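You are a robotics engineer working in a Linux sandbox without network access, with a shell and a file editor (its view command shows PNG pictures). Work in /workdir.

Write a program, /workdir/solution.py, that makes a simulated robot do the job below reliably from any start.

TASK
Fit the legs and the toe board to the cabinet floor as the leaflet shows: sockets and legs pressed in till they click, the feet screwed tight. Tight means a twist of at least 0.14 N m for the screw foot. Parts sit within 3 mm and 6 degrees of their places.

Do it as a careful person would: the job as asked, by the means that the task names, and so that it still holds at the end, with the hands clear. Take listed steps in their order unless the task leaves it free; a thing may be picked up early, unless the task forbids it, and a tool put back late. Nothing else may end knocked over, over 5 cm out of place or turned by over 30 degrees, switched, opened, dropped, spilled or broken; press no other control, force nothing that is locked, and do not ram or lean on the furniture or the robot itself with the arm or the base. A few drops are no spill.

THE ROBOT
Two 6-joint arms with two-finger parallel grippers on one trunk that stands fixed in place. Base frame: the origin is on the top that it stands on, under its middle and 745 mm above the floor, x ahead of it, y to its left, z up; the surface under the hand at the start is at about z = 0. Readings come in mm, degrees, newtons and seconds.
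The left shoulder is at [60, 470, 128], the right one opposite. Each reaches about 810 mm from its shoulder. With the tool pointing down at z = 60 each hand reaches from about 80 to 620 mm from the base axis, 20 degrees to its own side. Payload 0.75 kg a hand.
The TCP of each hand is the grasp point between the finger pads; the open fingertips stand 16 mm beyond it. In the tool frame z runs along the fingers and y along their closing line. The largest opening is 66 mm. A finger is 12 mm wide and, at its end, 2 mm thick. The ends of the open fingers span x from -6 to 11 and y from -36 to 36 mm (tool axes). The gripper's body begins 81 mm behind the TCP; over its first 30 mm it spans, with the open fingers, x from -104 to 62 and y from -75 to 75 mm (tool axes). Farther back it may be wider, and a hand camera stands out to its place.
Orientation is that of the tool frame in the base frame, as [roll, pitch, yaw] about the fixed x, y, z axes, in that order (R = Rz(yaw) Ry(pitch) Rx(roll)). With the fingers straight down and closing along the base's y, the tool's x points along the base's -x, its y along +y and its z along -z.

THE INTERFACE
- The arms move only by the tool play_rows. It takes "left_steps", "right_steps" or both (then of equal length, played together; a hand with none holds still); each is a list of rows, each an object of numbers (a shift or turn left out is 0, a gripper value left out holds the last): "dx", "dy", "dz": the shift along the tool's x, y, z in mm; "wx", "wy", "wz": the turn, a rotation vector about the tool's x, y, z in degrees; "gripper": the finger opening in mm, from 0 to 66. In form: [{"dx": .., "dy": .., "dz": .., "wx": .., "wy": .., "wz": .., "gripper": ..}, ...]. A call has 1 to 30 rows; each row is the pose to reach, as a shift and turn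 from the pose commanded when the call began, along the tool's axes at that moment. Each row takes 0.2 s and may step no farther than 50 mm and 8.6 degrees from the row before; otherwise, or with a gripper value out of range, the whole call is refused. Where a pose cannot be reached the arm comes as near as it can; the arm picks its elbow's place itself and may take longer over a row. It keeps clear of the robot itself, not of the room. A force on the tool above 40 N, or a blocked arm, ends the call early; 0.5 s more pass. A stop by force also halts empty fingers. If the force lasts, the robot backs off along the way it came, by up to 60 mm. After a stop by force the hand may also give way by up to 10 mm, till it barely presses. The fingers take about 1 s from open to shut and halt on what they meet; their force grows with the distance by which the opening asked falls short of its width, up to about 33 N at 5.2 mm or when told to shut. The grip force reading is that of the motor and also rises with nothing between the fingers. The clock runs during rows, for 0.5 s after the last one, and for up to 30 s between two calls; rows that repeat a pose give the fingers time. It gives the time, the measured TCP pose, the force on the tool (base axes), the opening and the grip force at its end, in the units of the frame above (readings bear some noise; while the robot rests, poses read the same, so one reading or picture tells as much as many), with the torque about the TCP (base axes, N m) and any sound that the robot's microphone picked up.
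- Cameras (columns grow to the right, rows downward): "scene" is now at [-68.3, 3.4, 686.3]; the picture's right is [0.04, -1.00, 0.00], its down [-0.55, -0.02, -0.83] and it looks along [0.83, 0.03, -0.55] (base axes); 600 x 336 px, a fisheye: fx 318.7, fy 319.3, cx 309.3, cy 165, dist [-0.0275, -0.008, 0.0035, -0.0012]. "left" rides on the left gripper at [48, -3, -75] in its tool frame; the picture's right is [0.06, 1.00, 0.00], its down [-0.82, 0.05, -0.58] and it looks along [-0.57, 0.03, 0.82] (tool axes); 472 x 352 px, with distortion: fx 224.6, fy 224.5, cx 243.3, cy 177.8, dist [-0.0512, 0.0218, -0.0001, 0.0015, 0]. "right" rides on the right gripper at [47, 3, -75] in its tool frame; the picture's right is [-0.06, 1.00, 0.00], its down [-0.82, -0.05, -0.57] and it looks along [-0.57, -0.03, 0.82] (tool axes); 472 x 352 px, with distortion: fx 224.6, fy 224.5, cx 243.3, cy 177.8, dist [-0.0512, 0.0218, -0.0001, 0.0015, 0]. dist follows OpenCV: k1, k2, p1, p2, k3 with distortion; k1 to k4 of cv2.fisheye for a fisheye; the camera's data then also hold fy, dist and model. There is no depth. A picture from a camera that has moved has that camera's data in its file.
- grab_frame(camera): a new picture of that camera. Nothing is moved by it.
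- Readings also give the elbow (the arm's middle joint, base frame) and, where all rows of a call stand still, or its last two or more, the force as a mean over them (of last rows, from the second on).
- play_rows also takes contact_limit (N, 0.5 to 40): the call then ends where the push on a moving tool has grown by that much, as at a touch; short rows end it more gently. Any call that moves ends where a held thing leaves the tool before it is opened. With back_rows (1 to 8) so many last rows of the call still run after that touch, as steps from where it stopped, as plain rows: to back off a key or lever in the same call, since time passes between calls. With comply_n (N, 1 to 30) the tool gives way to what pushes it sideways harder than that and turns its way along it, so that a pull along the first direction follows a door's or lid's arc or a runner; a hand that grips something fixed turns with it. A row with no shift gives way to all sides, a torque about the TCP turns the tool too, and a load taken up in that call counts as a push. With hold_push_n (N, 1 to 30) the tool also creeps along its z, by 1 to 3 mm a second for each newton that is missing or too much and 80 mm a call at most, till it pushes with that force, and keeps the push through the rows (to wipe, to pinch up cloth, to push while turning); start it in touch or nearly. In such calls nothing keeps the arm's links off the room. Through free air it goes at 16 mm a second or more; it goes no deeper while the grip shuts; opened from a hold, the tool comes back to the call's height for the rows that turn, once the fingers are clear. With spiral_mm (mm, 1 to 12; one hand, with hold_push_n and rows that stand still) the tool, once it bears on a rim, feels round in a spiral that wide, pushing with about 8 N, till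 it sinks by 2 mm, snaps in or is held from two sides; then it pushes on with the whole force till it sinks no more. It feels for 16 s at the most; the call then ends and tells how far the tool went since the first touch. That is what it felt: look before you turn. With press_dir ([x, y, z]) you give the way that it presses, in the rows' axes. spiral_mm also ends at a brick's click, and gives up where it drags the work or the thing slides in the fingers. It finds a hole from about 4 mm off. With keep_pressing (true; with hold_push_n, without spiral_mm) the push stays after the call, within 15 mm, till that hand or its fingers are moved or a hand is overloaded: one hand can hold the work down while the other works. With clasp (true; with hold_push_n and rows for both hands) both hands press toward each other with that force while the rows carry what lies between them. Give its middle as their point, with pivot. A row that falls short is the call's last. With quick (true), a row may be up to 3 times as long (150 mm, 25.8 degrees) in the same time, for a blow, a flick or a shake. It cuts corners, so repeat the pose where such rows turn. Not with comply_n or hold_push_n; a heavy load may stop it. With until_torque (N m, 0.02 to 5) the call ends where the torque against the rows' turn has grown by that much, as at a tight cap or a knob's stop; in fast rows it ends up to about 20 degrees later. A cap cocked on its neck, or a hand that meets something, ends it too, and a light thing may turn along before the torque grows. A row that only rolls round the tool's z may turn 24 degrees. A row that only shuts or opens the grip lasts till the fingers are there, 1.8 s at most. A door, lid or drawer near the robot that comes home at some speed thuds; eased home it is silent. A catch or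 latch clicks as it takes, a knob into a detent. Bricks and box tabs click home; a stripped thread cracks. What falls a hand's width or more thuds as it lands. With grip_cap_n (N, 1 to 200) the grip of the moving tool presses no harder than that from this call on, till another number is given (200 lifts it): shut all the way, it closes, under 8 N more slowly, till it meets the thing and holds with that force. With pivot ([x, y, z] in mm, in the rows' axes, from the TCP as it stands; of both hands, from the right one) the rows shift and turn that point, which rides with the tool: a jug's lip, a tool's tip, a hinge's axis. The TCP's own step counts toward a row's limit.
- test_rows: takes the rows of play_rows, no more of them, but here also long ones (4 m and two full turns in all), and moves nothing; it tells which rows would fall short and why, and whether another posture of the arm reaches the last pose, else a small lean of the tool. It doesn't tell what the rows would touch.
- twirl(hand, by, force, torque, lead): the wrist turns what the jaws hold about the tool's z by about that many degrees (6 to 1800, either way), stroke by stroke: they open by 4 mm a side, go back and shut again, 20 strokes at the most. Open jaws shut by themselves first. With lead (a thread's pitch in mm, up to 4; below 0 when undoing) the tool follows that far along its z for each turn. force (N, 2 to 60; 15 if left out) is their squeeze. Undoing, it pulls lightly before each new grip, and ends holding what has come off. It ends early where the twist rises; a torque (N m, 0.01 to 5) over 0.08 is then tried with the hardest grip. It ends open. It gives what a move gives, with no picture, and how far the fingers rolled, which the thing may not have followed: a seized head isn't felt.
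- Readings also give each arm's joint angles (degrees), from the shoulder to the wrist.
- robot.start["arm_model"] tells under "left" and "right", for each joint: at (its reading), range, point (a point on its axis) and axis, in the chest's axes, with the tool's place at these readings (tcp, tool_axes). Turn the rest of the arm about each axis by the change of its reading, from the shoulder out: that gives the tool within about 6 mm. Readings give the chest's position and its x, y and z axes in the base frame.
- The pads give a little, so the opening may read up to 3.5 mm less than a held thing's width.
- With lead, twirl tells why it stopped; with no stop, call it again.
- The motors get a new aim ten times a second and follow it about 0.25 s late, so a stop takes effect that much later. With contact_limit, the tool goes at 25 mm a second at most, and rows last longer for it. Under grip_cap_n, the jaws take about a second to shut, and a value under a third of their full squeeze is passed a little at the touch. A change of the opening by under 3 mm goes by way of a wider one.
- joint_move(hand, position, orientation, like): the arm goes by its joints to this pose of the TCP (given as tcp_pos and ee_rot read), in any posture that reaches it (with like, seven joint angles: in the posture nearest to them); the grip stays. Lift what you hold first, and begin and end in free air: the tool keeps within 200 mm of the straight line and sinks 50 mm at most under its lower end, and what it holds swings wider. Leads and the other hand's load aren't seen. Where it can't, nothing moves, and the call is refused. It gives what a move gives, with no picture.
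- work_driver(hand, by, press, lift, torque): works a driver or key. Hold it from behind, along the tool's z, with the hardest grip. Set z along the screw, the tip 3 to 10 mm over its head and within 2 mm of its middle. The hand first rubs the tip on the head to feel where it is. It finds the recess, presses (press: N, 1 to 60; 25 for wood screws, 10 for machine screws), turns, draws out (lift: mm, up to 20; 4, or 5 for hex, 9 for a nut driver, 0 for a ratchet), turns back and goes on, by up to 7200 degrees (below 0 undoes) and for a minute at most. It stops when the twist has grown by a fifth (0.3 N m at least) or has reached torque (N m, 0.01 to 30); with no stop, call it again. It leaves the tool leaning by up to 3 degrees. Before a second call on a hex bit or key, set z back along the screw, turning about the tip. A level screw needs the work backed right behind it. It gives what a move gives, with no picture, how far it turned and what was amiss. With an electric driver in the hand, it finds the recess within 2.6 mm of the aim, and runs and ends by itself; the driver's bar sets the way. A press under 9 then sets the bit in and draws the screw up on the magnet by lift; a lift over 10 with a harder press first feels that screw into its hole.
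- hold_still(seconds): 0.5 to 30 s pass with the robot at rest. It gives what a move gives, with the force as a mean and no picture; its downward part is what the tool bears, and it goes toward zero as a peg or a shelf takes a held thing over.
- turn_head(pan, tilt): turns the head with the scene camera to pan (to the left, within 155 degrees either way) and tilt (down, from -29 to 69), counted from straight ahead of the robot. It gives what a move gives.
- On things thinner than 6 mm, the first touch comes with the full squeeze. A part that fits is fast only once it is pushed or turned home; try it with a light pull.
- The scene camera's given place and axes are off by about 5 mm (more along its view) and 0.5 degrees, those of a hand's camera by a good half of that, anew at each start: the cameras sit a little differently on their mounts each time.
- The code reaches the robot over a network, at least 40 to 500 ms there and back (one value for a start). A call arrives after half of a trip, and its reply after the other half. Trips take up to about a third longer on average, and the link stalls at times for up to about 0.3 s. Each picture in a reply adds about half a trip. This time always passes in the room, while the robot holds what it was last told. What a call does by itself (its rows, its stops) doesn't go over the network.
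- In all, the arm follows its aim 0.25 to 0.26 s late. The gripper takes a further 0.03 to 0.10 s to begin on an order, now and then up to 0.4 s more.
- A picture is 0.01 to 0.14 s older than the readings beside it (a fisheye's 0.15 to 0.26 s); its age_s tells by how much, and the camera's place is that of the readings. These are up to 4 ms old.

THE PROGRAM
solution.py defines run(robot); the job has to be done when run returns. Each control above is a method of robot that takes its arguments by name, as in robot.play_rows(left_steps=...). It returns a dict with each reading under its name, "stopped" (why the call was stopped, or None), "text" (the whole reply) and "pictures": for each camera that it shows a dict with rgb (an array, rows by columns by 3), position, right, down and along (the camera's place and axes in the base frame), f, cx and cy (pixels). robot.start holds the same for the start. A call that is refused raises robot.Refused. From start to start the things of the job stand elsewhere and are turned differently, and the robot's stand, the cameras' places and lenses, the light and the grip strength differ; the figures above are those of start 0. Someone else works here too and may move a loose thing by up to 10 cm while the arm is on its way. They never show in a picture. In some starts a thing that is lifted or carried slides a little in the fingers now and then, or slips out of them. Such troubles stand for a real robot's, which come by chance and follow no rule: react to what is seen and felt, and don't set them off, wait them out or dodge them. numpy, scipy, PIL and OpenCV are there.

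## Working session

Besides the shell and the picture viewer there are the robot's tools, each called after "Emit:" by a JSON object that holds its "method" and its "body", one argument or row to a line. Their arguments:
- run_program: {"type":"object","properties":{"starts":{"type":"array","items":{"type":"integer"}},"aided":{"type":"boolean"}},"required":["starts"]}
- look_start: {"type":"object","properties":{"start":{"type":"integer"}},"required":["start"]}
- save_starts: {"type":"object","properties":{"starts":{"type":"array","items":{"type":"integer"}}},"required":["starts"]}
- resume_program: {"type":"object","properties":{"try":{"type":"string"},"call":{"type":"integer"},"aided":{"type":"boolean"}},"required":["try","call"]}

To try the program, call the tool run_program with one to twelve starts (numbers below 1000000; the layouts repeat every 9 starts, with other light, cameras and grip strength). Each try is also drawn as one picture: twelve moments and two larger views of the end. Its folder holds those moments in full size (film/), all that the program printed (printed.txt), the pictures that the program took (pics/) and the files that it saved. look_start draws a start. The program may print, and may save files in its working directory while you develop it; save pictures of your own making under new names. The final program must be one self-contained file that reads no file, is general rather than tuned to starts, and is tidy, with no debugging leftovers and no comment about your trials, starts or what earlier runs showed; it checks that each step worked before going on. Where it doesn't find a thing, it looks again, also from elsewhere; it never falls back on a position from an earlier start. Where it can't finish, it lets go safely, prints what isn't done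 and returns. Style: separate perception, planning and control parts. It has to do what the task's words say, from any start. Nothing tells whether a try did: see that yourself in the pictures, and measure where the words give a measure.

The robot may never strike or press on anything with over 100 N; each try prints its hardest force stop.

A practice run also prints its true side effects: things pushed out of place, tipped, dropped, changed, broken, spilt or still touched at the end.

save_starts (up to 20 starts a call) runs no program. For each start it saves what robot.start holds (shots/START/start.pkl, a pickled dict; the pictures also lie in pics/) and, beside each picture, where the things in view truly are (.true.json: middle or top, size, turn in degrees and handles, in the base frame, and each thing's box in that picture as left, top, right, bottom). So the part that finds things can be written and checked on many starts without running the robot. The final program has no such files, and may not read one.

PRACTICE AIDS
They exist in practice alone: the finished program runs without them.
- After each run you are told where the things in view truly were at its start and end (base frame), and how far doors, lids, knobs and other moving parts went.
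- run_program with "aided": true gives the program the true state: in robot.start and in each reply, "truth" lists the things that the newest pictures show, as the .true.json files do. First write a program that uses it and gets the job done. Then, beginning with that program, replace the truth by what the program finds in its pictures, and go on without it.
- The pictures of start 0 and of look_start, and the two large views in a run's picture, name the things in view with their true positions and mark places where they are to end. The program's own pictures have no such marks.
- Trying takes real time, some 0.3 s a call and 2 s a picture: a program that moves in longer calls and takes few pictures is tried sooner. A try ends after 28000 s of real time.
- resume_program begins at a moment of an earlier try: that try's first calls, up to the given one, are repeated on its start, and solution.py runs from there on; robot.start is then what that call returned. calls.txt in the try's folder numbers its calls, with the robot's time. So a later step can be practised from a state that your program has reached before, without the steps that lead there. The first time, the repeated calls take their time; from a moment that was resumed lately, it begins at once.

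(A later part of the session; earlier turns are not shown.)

```bash
cd /workdir; cat src/e_search.py src/f_kin.py src/g_plan.py
```

```text
# ======================================================================================
# Perception: finding the panel, and parts whose place is not known
# ======================================================================================

ROUND = ("socket", "leg", "foot")
SEEN = 0.33  # the share of its edges that a thing must show

# How a part can rest on a flat top, as (pitch, roll) in degrees; it is supplied in the first way.
RESTS = {
    "socket": [(0, 0), (30, 0), (102, 0), (180, 0)],
    "leg": [(0, 0), (90, 0), (180, 0)],
    "foot": [(0, 0), (55, 0), (90, 0), (180, 0)],
    "clip": [(25, 0), (180, 0), (-90, 0), (0, 90), (0, -90)],
    "board": [(0, 0), (90, 0)],
    "easel": [(0, 0)],
}
# What holds a part upright in the jig, and the height of the part's origin over its top.
NESTS = {"socket": ("tray", 0.0), "foot": ("rack", 2.0), "clip": ("posts", -5.0)}


def jig_at(T):
    return [Thing("panel", PANEL, T)] + [Thing(name, shape, T) for name, shape in JIG.items()]


def attitude(rest, yaw=0.0):
    return Rotation.from_euler("xyz", [math.radians(rest[1]), math.radians(rest[0]), yaw]).as_matrix()


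def stand_height(kind, R):
    """The height of the origin of a part that rests on a flat top, turned by R."""
    return -(SHAPES[kind].skin @ R[2]).min()


def on_end(kind, T):
    """Whether a part at T looks the same however it is turned about the vertical."""
    return kind in ROUND and abs(T[2, 2]) > 0.99


def resting_doubt(kind, T, shift):
    """The doubt of a part that rests on something at T."""
    return spread((shift, shift, 0.4), (0, 0, 0 if on_end(kind, T) else 5))


def tops_under(jig, xy):
    """Height of the jig or bench at these places, and the number of the thing that is met there."""
    eye = np.r_[xy.mean(0), 1e6]
    rays = unit(np.c_[xy, np.zeros(len(xy))] - eye)
    depth, _, index = cast(jig, eye, rays)
    return eye[2] + rays[:, 2] * depth, index


def find_panel(view):
    """The panel's pose, level on the bench, from its blue label and the edges round it. The view is aligned to it."""
    warmth = tones(view.rgb)[..., 0]
    blue = (warmth < np.median(warmth) - 4.2) & ~view.mask
    tape = cv2.morphologyEx(blue.astype(np.uint8), cv2.MORPH_CLOSE, np.ones((5, 15)))
    count, patches = cv2.connectedComponents(tape)
    stated, fits = view.T, []
    for number in range(1, count):
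        view.T = stated
        spots = view.on_plane(np.argwhere(patches == number)[:, ::-1], -BENCH_TOP)[:, :2]
        middle, size, angle = cv2.minAreaRect(spots.astype(np.float32))
        if abs(max(size) - LABEL_LENGTH) < 50 and min(size) < 50:
            for yaw in np.radians(angle + 90 * (size[0] > size[1]) + np.array([0, 180])):
                view.T = stated
                T = pose((*middle, -BENCH_TOP), rot_z(yaw)) @ pose((-LABEL_X, 0, 0))
                loose = np.diag(spread((8, 10, 4), (0.7, 0.7, 2.5)) ** 2)
                fit = Fit(view, jig_at(T), loose, pivot=np.r_[middle, -BENCH_TOP]).solve(3000)
                fits.append((fit.support(), inverse(view.T) @ T))
    support, seen = max(fits, key=lambda fit: fit[0], default=(0, None))
    view.T = stated
    if support < 0.5:
        return None
    T = stated @ seen
    T = pose(view.on_plane(view.project(T[None, :3, 3]), -BENCH_TOP)[0], rot_z(yaw_of(T)))
    view.T = T @ inverse(seen)
    return T


def refit(view, things, thing, starts=()):
    """Fits a thing to the edges in a well placed view, from its pose and from other starts."""
    before, others, trials = thing.T, [other for other in things if other is not thing], []
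    for start in (before, *starts):
        thing.T = start
        fit = Fit(view, others + [thing], free=[thing], wanted=[thing]).solve(2000)
        trials.append(((fit.found() - SEEN).sum(), fit.support(), thing.T))
    _, thing.support, T = max(trials, key=lambda trial: trial[0])
    thing.T = T if thing.support > SEEN else before


def second_opinion(fit, thing, doubt, starts):
    """Unless a fit leaves no question about a thing, tries it more widely and keeps what is clearly better."""
    thing.support = fit.support(thing)
    if thing.support < 0.75:
        other = Thing(thing.kind, thing.shape, thing.T, doubt)
        refit(fit.view, [known for known in fit.things if known is not thing], other, starts)
        if other.support > thing.support + 0.08:
            thing.T, thing.support = other.T, other.support


def tones(rgb):
    """Warmth and lightness of colours, each in units of what the light may change."""
    level = np.log(rgb + 10.0)
    return np.stack([(level[..., 0] - level[..., 2]) / 0.13, level.mean(-1) / 0.4], -1)


class Finder:
    """Tries parts in all their resting poses where a picture is greyer or lighter than the drawing of the known things."""

    def __init__(self, view, jig, known):
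        self.view, self.jig, self.things, self.eye = view, jig, jig + known, view.T[:3, 3]
        self.stride = 1 if view.fisheye else 2
        u, v = np.meshgrid(np.arange(0, view.width, self.stride), np.arange(0, view.height, self.stride))
        self.rays, self.size = view.rays(np.stack([u, v], -1)), u.shape
        picture = view.rgb[v, u].reshape(-1, 3)
        self.depth, colour, _ = cast(self.things, self.eye, self.rays)
        self.usable = np.isfinite(self.depth) & ~view.mask[v, u].ravel()
        self.trust = np.c_[np.clip((256 - picture.max(1)) / 12, 0.25, 1), np.ones(len(picture))]
        self.seen, drawn = tones(picture), tones(colour)
        if self.usable.any():
            self.seen -= np.median((self.seen - drawn)[self.usable], 0)
        self.misfit = self.loss(slice(None), drawn)
        odd = ((drawn - self.seen)[:, 0] * self.trust[:, 0] > 1.3) | ((self.seen - drawn)[:, 1] > 1.3)
        self.odd = cv2.blur((odd & self.usable).reshape(self.size).astype(np.float32), (7, 7)).ravel() > 0.25

    def loss(self, cells, expected):
        return np.log1p((((self.seen[cells] - expected) * self.trust[cells]) ** 2).sum(-1))

    def cells(self, points):
        uv = self.view.project(points)
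        inside = self.view.shows(uv, self.stride)
        u, v = np.moveaxis(np.where(inside[..., None], uv / self.stride + 0.5, 0).astype(int), -1, 0)
        return v * self.size[1] + u, inside

    def rate(self, kind, R, places):
        """How much better the picture is explained by a part at each of some close places: in all, and by area."""
        thing = Thing(kind, SHAPES[kind], pose(places.mean(0), R))
        toward = thing.middle - self.eye
        across = unit(np.cross(toward, self.view.T[:3, 0]))
        grid = np.linspace(-1, 1, 24) * thing.shape.reach
        rays = unit(toward + grid[:, None, None] * across + grid[:, None] * unit(np.cross(toward, across))).reshape(-1, 3)
        depth, colour, index = cast([thing], self.eye, rays)
        blur = 1.2 * np.linalg.norm(toward) / self.view.K[0, 0] / (grid[1] - grid[0])
        mixed = cv2.GaussianBlur(np.c_[colour, index == 0].reshape(24, 24, 4), (0, 0), blur).reshape(-1, 4)[index == 0]
        points = (self.eye + rays[index == 0] * depth[index == 0, None] - thing.p) + places[:, None]
        cells, inside = self.cells(points)
        shown = inside & self.usable[cells] & (self.depth[cells] > np.linalg.norm(points - self.eye, axis=-1) - 2)
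        gain = ((self.misfit[cells] - self.loss(cells, tones(mixed[:, :3] / mixed[:, 3:]))) * shown).sum(1)
        return gain * (grid[1] - grid[0]) ** 2, gain / max(points.shape[1], 1)

    def polished(self, kind, T):
        """The best pose near T."""
        around = np.array(list(itertools.product((-1, 0, 1), (-1, 0, 1), (0,)))) * SHAPES[kind].reach
        for share in (0.07, 0.04, 0.02, 0.01):
            trials = []
            for turn in (0,) if on_end(kind, T) else (-1.5 * share, 0, 1.5 * share):
                U = turned(T, rot_z(turn), apply(T, SHAPES[kind].middle))
                places = U[:3, 3] + share * around
                trials += zip(self.rate(kind, U[:3, :3], places)[0], (pose(p, U[:3, :3]) for p in places))
            T = max(trials, key=lambda trial: trial[0])[1]
        return T

    def guesses(self, kind, rests, area):
        """The best poses of a kind of part in each tile of the area, which is (low x and y, high x and y)."""
        shape, found = SHAPES[kind], {}
        xy = np.stack(np.meshgrid(*(np.arange(a, b, shape.reach / 8) for a, b in zip(*area))), -1).reshape(-1, 2)
        tops, under = tops_under(self.jig, xy)
        names = np.array([thing.kind for thing in self.jig] + ["floor"])[under]
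        nest, nested = NESTS.get(kind, ("", 0.0))
        flat = np.isin(names, ("panel", "mat", "tray", "rack", "backdrop"))
        ways = [(rest, flat, stand_height(kind, attitude(rest))) for rest in rests] + [((0, 0), names == nest, nested)]
        for rest, allowed, height in ways:
            for yaw in [0] if on_end(kind, attitude(rest)) else np.radians(np.arange(0, 360, 20 if shape.reach < 100 else 10)):
                R = attitude(rest, yaw)
                places = np.c_[xy, tops + height][allowed]
                cells, inside = self.cells(places + R @ shape.middle)
                places = places[inside & self.odd[cells]]
                tiles = np.round(places / [1.6 * shape.reach, 1.6 * shape.reach, 6]) @ [1, 1e3, 1e6]
                for tile in np.unique(tiles):
                    gain = self.rate(kind, R, places[tiles == tile])[0]
                    p = places[tiles == tile][gain.argmax()]
                    key = (rest, *np.round(p / (0.8 * shape.reach)))
                    if gain.max() > found.get(key, (0,))[0]:
                        found[key] = (gain.max(), pose(p, R))
        return [T for _, T in sorted(found.values(), key=lambda guess: -guess[0])]

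    def rating(self, kind, T):
        return tuple(value[0] for value in self.rate(kind, T[:3, :3], T[None, :3, 3]))

    def merit(self, thing):
        return self.rating(thing.kind, thing.T)[0] * (1 + thing.support)

    def sharpened(self, kind, T):
        """The part at about T with its edges fitted, end for end if that explains the picture better."""
        shape = SHAPES[kind]
        starts = [T] if on_end(kind, T) else [T, turned(T, rot_z(math.pi), apply(T, shape.middle))]
        trials = [Thing(kind, shape, U, resting_doubt(kind, T, max(4, shape.reach / 7))) for U in (T, *starts)]
        for thing in trials[1:]:
            refit(self.view, self.things, thing)
        return max(trials, key=self.merit)

    def confirmed(self, things):
        """Takes in and gives those of the things that the picture does not speak against."""
        kept = [thing for thing in things if self.rating(thing.kind, thing.T)[1] > -0.1]
        for thing in kept:
            self.take(thing)
        return kept

    def take(self, thing):
        """Adds a thing to the known ones."""
        depth, colour, _ = cast([thing], self.eye, self.rays)
        cells = np.flatnonzero(depth < self.depth)
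        self.depth[cells] = depth[cells]
        self.misfit[cells] = np.minimum(self.misfit[cells], self.loss(cells, tones(colour[cells])))
        self.things.append(thing)

    def find(self, wanted, area, seats=None):
        """Up to so many things of each wanted kind that stand as supplied.

        With seats, which are (kind, pose) pairs, also things that sit in one of these or have fallen over.
        """
        guesses, found = [(kind, T) for kind, T in seats or () if kind in wanted], []
        for kind, count in wanted.items():
            rests = RESTS[kind] if seats is not None else [] if kind in NESTS else RESTS[kind][:1]
            guesses += [(kind, self.polished(kind, T)) for T in self.guesses(kind, rests, area)[:8 + 4 * count]]
        queue = [self.sharpened(kind, T) for kind, T in guesses if self.rating(kind, T)[1] > 0.1]
        while queue:
            thing = max(queue, key=self.merit)
            queue.remove(thing)
            if self.rating(thing.kind, thing.T)[1] > 0.15:
                found.append(thing)
                self.take(thing)
                full = sum(other.kind == thing.kind for other in found) == wanted[thing.kind]
                queue = [other for other in queue
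                         if not (full and other.kind == thing.kind) and thing.distance(other.skin).min() > -8]
        return found


# ======================================================================================
# Planning: an arm's kinematics, as read and as the hand camera shows them to be
# ======================================================================================

JOINTS = [0, 1, 3, 4, 5, 6]
LEVER = np.array([1, 1, 1, 200, 200, 200.0])  # weighs turns against shifts


def dot(a, b):
    return (a * b).sum(-1)


def mix(a, b, angle):
    return a * np.cos(angle)[..., None] + b * np.sin(angle)[..., None]


class Chain:
    """Waist, shoulder, elbow and a ball wrist. Joint angles and poses may come in arrays.

    errors holds the joints' offsets, a twist of the tool and a twist of the shoulder; cov is their covariance.
    """

    FIRST_DOUBT = np.r_[np.radians([1.5, 0.7, 0.7, 3.5, 3.5, 3.5]), spread(3.5, 1.0), spread(8, 0.6)]
    DRIFT = np.r_[np.zeros(6), spread(0.2, 0.12), spread(0.5, 0.0)]

    def __init__(self, start, hand):
        model = start["arm_model"][hand]
        shoulder, elbow, wrist = np.array(model["point"])[[1, 3, 5]]
        self.shoulder = shoulder + start["chest position"]
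        self.upper, self.fore, self.reach = np.linalg.norm([elbow - shoulder, wrist - elbow, model["tcp"] - wrist], axis=1)
        self.bend = math.radians(model["at"][3]) - math.acos(unit(elbow - shoulder) @ unit(wrist - elbow))
        self.errors, self.cov = np.zeros(18), np.diag(self.FIRST_DOUBT ** 2)

    def links(self, q):
        """The tool's pose as the robot reads it, and each joint's point and axis."""
        waist, lift, fold, twist, pitch, roll = np.moveaxis(q, -1, 0)
        out, side = mix(AHEAD, LEFT, -waist), mix(LEFT, AHEAD, waist)
        fore, under = mix(UP, out, lift + fold), mix(out, -UP, lift + fold)
        elbow = self.shoulder + self.upper * mix(UP, out, lift + self.bend)
        wrist = elbow + self.fore * fore
        hinge = mix(side, under, twist)
        z = mix(fore, mix(under, -side, twist), pitch)
        y = mix(hinge, np.cross(hinge, z), roll)
        T = np.zeros(z.shape[:-1] + (4, 4))
        T[..., :3, :], T[..., 3, 3] = np.stack([np.cross(y, z), y, z, wrist + self.reach * z], -1), 1
        points = np.broadcast_arrays(self.shoulder, self.shoulder, elbow, wrist, wrist, wrist)
        return T, np.stack(points, -2), np.stack(np.broadcast_arrays(-UP, side, side, -fore, hinge, -z), -2)

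    def jacobian(self, q):
        T, points, axes = self.links(q)
        return T, np.vstack([np.cross(axes, T[:3, 3] - points).T, axes.T])

    def ends(self):
        base = nudged(pose(self.shoulder), self.errors[12:]) @ pose(-self.shoulder)
        return base, nudged(np.eye(4), self.errors[6:12])

    def tool(self, q):
        """Where the tool truly is at the joint readings q."""
< truncated lines 299-474 >
...0), rot_z(math.atan((right[0] - left[0]) / (left[1] - right[1]))))
    for host in hosts:
        target = shifted(target, (apply(host.T, host.shape.high[2] * UP) - target[:3, 3]) * [1, 1, 0])
    return target


def leaning(point, azimuth, tilt):
    """The tool's pose with its pads at a point, the fingers tilted from straight down toward an azimuth."""
    return pose(point, rot_z(azimuth) @ rot([0, -tilt, 0]) @ DOWNWARD) @ pose(-PAD)


def twins(kind):
    """The turns that leave a part as it was."""
    count = 36 if kind in ROUND else 2 if kind == "board" else 1
    return np.array([pose(R=rot_z(2 * math.pi * i / count)) for i in range(count)])


def grasps(kind):
    """Tool poses in the part's frame, one of each family of twins."""
    azimuths = {"clip": [a + b for a in (0, 180) for b in range(-40, 41, 10)], "board": [90]}.get(kind, [0])
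    handling, tilts = HANDLING[kind], np.radians(np.arange(-150, 151, 6))
    found = [leaning((handling.pinch if abs(tilt) < 1.6 else handling.under) * UP, azimuth, tilt)
             for azimuth in np.radians(azimuths) for tilt in tilts]
    if kind == "clip":  # one that lies on its side is taken by the wall of its ring
        found += [pose((0, 0, RING / 2), rot([side, 0, 0])) @ leaning(17 * UP, azimuth, tilt)
                  for side in (-math.pi / 2, math.pi / 2) for azimuth in (0, math.pi) for tilt in tilts[np.abs(tilts) < 1.4]]
    return np.array(found)


def hand_balls(opening):
    """Middles, in tool axes, and radii of balls that outline the hand."""
    sections = [(16, -1.5, 8.4, 0, 2, -3), (4, -6, 11, 1, 7, 0), (-8, -10, 13, 2.5, 12, 0), (-21, -15, 16, 4, 18, 0),
                (-40, -22, 26, 6, 30, 0), (-60, -29, 26, 7, 36, 0)]
    balls = [(x, side * (opening / 2 + y), z, radius) for z, back, front, inner, outer, radius in sections
             for x in (back, front) for y in (inner, outer) for side in (1, -1)]
    balls += [(x, y, -81, 2) for x in np.linspace(-104, 62, 6) for y in np.linspace(-75, 75, 5)]
    balls += [(x, y, -111, 2) for x in (-104, 62) for y in (-75, 0, 75)]
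    balls = np.array(balls + [(50, 0, -77, 15), (0, 0, -145, 45)], float)
    return balls[:, :3], balls[:, 3]


def arm_balls(chain, q, opening, load=()):
    """Middles and radii of balls that outline the arm, the hand and a load given as points in tool axes."""
    middles, radii = hand_balls(opening)
    middles, T, joints = np.vstack([middles, *load]), chain.tool(q), chain.skeleton(q)
    hand = middles @ T[..., :3, :3].swapaxes(-1, -2) + T[..., None, :3, 3]
    links = [joints[..., i, :] + share * (joints[..., i + 1, :] - joints[..., i, :]) for i, share, _ in LINK_BALLS]
    radii = np.r_[radii, np.zeros(len(middles) - len(radii)), [radius for _, _, radius in LINK_BALLS]]
    return np.concatenate([hand, np.stack(links, -2)], -2), radii


def clearance(middles, radii, things, enough=30.0):
    """The least distance, up to enough, from each set of balls to the things."""
    points, radii = middles.reshape(-1, 3), np.broadcast_to(radii, middles.shape[:-1]).ravel()
    room = np.full(len(points), enough)
    for thing in things:
        skin = thing.skin
        near = np.flatnonzero(points[:, 2] - radii < skin[:, 2].max() + enough)
        excess = np.maximum(skin.min(0) - points[near], points[near] - skin.max(0)).max(1)
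        near = near[excess - radii[near] < enough]
        room[near] = np.minimum(room[near], thing.distance(points[near]) - radii[near])
    return room.reshape(middles.shape[:-1]).min(-1)


def ramp(value, least, ample):
    """A cost that is infinite below least (or for NaN), 1 there, and 0 from ample on."""
    return np.where(value >= least, (np.maximum(ample - value, 0) / (ample - least)) ** 2, np.inf)


def strain(chain, q):
    """How awkward postures are: near a stretched elbow, a straight wrist or the end of a joint's range."""
    _, lift, fold, twist, pitch, roll = np.moveaxis(np.degrees(q), -1, 0)
    return (ramp(fold - math.degrees(chain.bend), 20, 38) + ramp(pitch, 19, 34) + ramp(-pitch, -118, -100)
            + ramp(-lift, -66, -58) + ramp(-np.abs(twist), -130, -10) + ramp(-np.abs(roll), -165, -20))


def effort(chain, tools, opening, things, rise=0.0):
    """The cost of bringing the tool to each pose from straight above; infinite where it cannot be done."""
    heights = np.linspace(0, rise, 3 if rise else 1)
    q = chain.solve(np.stack([pose(h * UP) @ tools for h in heights], -3))
    cost = strain(chain, q).mean(-1) + 0.6 * (1 + tools[..., 2, 2])
    possible = np.isfinite(cost)
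    if possible.any():
        cost[possible] += 1.5 * ramp(clearance(*arm_balls(chain, q[possible], opening), things).min(-1), 4, 20)
    return cost


class Move(typing.NamedTuple):
    """One arm takes a part with the tool at grasp, in the part's frame, and brings it to the pose target."""
    cost: float
    hand: str
    part: Thing
    grasp: np.ndarray
    target: np.ndarray
    last: bool


class Planner:
    """Chooses hands, grasps and ways. cameras holds for each hand a view that is placed in the tool's frame."""

    REGRASP = 3.0  # the cost of setting a part down on the way

    def __init__(self, scene, chains, cameras):
        self.scene, self.chains, self.cameras = scene, chains, cameras

    def costs(self, hand, part, T, choice, seated=False):
        """For the part at T, the cost of each grasp of a choice (rows) on each of the part's twins (columns)."""
        handling = HANDLING[part.kind]
        tools = T @ twins(part.kind)[None] @ choice[:, None]
        level = (np.abs(tools[..., 2, 1]) < 0.5) & (tools[..., 2, 2] < -0.25)
        cost = np.full(level.shape, np.inf)
        things = self.scene.things(part) + [Thing(part.kind, part.shape, T)]
        rise = handling.entry + HOVER if seated else handling.rise
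        cost[level] = effort(self.chains[hand], tools[level], handling.opening, things, rise)
        return cost + 10 * tools[..., 2, 1] ** 2

    def stopovers(self, part, lying=False):
        """Poses in which the part can be set down on the panel, between the arms."""
        rests = [rest for rest in RESTS[part.kind] if 45 < abs(rest[0]) < 135] if lying else [(0, 0)]
        yaws = range(0, 360, 45) if lying else [0] if part.kind in ROUND else (-15, 0, 15, 30)
        others, poses = [thing for thing in self.scene.parts if thing is not part], []
        for x, y in ((-70, 0), (-60, -35), (-60, 35), (-15, 0), (-5, -50), (-5, 50), (35, 0)):
            for rest, yaw in itertools.product(rests, yaws):
                R = attitude(rest, math.radians(yaw))
                T = self.scene.frame @ pose((x, y, stand_height(part.kind, R)), R)
                if clearance(apply(T, part.shape.skin), 0, others) > 15:
                    poses.append(T)
        return [] if lying and part.kind == "board" else poses

    def first_move(self, parts, seat):
        """The first move of the cheapest way to bring one of the parts to the seat, or None."""
        model, choice, turns = parts[0], grasps(parts[0].kind), twins(parts[0].kind)

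        def weighed(part, T, seated=False):
            return part, T, {hand: self.costs(hand, part, T, choice, seated) for hand in self.chains}

        def best_move(sources, targets):
            moves = []
            for (part, _, here), (rest, (_, T, there)), hand in itertools.product(sources, targets, self.chains):
                cost = here[hand].min(1) + there[hand].min(1) + rest
                i = cost.argmin()
                take, leave = turns[here[hand][i].argmin()], turns[there[hand][i].argmin()]
                moves.append(Move(cost[i], hand, part, take @ choice[i], T @ leave @ inverse(take), rest == 0))
            return min(moves, key=lambda move: move.cost)

        sources, targets = [weighed(part, part.T) for part in parts], [(0, weighed(model, seat, True))]
        move = best_move(sources, targets)
        for lying, ample in ((False, self.REGRASP + 1.5), (True, 1e9), (False, 1e9)):
            if move.cost > (1e9 if model.kind == "board" else ample):
                further = []
                for T in self.stopovers(model, lying):
                    put = weighed(model, T)
                    left = weighed(model, T @ TIPPING[model.kind]) if model.kind in TIPPING and not lying else put
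                    further.append((best_move([left], targets).cost + self.REGRASP, put))
                targets += further
                move = best_move(sources, targets)
        return move if np.isfinite(move.cost) else None

    def next_move(self, kind, seat):
        """The first move toward filling a seat. Parts that lie on the panel are in the way, so they go first."""
        parts = [part for part in self.scene.free() if part.kind == kind]
        for group in ([part for part in parts if self.scene.jig[0].distance(part.skin).min() < 4], parts):
            move = self.first_move(group, seat) if group else None
            if move:
                return move
        raise Trouble(f"no {kind} can be brought to its place")

    def nudge(self, part, seat):
        """The move that brings a part that has entered its seat home, or as far round as one grip allows."""
        choice = grasps(part.kind)
        for share in (1, 0.5, 0.25, 0):
            target = pose((*seat[:2, 3], min(seat[2, 3], part.p[2])), rot_z(yaw_of(part.T) + share * turn_to(part, seat)))
            moves = []
            for hand in self.chains:
                cost = self.costs(hand, part, part.T, choice) + self.costs(hand, part, target, choice)
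                i, j = np.unravel_index(cost.argmin(), cost.shape)
                moves.append(Move(cost[i, j], hand, part, twins(part.kind)[j] @ choice[i], target, True))
            move = min(moves, key=lambda move: move.cost)
            if np.isfinite(move.cost):
                return move
        raise Trouble(f"no hand can grip the {part.kind} in its seat")

    def resting_place(self, hand, part, grasp):
        """The pose in which a held part is best set down."""
        for lying in (False, True):
            found = [(self.costs(hand, part, T, grasp[None])[0], T) for T in self.stopovers(part, lying)]
            cost, T = min(found, key=lambda option: option[0].min(), default=(np.full(1, np.inf), None))
            if np.isfinite(cost.min()):
                return T @ twins(part.kind)[cost.argmin()]
        raise Trouble(f"there is no place to set the {part.kind} down")

    def viewpoints(self, points, subject=None, idle=()):
        """Hands and tool poses that show the points to a hand camera: the best first, each from another side."""
        middle, others, found = points.mean(0), self.scene.things(subject), []
        tools = np.array([leaning(middle, azimuth, tilt) @ pose(PAD - np.array(place))
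                          for place in ((5, 0, 85), (-15, 0, 140), (-70, 0, 150))
                          for tilt in np.radians([0, 16, 32, 48]) for azimuth in np.radians(np.arange(0, 360, 30))])
        for hand, camera in self.cameras.items():
            costs = effort(self.chains[hand], tools, OPEN, self.scene.things()) + (hand in idle)
            for cost, tool in zip(costs[np.isfinite(costs)], tools[np.isfinite(costs)]):
                eye = apply(tool, camera.T[:3, 3])
                distances = np.linalg.norm(points - eye, axis=1)
                shown = camera.shows(camera.project(apply(inverse(tool), points)), 12)
                shown &= cast(others, eye, unit(points - eye))[0] > distances - 3
                found.append((cost + 7 * (1 - shown.mean()) + distances.mean() / 120, unit(eye - middle), hand, tool))
        chosen = []
        for _, side, hand, tool in sorted(found, key=lambda view: view[0]):
            if all(side @ other < 0.93 for other, _, _ in chosen):
                chosen.append((side, hand, tool))
        return [(hand, tool) for _, hand, tool in chosen]

    def route(self, hand, start, goal, opening, things, load=(), lowest=0.0):
        """Joint readings from start to the tool pose goal: up by the shoulder as far as needed, across and down."""
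        chain = self.chains[hand]
        ends = np.array([start, chain.solve(goal)])
        if not np.isfinite(ends).all():
            raise Trouble(f"the {hand} arm cannot reach {goal[:3, 3].round()}")
        places, routes = chain.tool(ends)[:, :3, 3], []
        for height in (0, 90, 110, 130, 150, 175, 200, 240, 290, 350):
            raised = ends.copy()
            raised[:, 1] -= np.maximum(max(height, lowest) - places[:, 2], 0) / np.hypot(*(places - chain.shoulder)[:, :2].T)
            path = spaced(chain, [ends[0], *raised, ends[1]], 12)
            room = clearance(*arm_balls(chain, path, opening, load), things)
            gone = 12 * np.arange(len(path))
            wanted = np.minimum(22, np.minimum(room[0] + 0.15 * gone, room[-1] + 0.15 * gone[::-1]) - 2)
            routes.append(((room - wanted).min(), room.min() - min(room[0], 3), [*raised, ends[1]]))
            if routes[-1][0] >= 0:
                break
        _, spare, corners = max(routes, key=lambda route: min(route[0], 0))
        if spare < -1:
            raise Trouble(f"no clear way for the {hand} arm to {goal[:3, 3].round()}")
        return spaced(chain, [start, *corners], 30)

    def strokes(self, part, T):
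        """The best way to turn a round part at T about its axis: the hand, its tilt and its range of azimuths."""
        azimuths, tilts = np.radians(np.arange(-180, 181, 5)), np.radians(np.arange(0, 67, 6))
        handling, ways = HANDLING[part.kind], []
        for hand, chain in self.chains.items():
            point = apply(T, handling.pinch * UP)
            toward = math.atan2(*(point - chain.shoulder)[1::-1])
            tools = np.array([[leaning(point, toward + azimuth, tilt) for azimuth in azimuths] for tilt in tilts])
            cost = effort(chain, tools, handling.opening, self.scene.things(part), 10)
            for tilt, costs in zip(tilts, cost):
                for fine, run in itertools.groupby(zip(azimuths, costs), key=lambda step: step[1] < 2.6):
                    run = np.array(list(run))
                    if fine and len(run) > 4:
                        worth = (run[-1, 0] - run[0, 0]) / (1 + 0.3 * run[:, 1].mean())
                        ways.append((worth, hand, tilt, toward + run[-1, 0], toward + run[0, 0]))
        if not ways:
            raise Trouble(f"no hand can turn the {part.kind}")
        return max(ways)[1:]


def spaced(chain, corners, stride):
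    """Postures along straight joint moves between the corners, the tool about a stride from one to the next."""
    path = []
    for a, b in zip(corners, corners[1:]):
        step = gap(chain.tool(b), chain.tool(a))
        length = max(np.linalg.norm(step[:3]), 260 * np.linalg.norm(step[3:]), 150 * np.abs(b - a).max())
        path += list(np.linspace(a, b, 1 + math.ceil(length / stride - 0.01))[1:])
    return np.array(path or corners[-1:])
```

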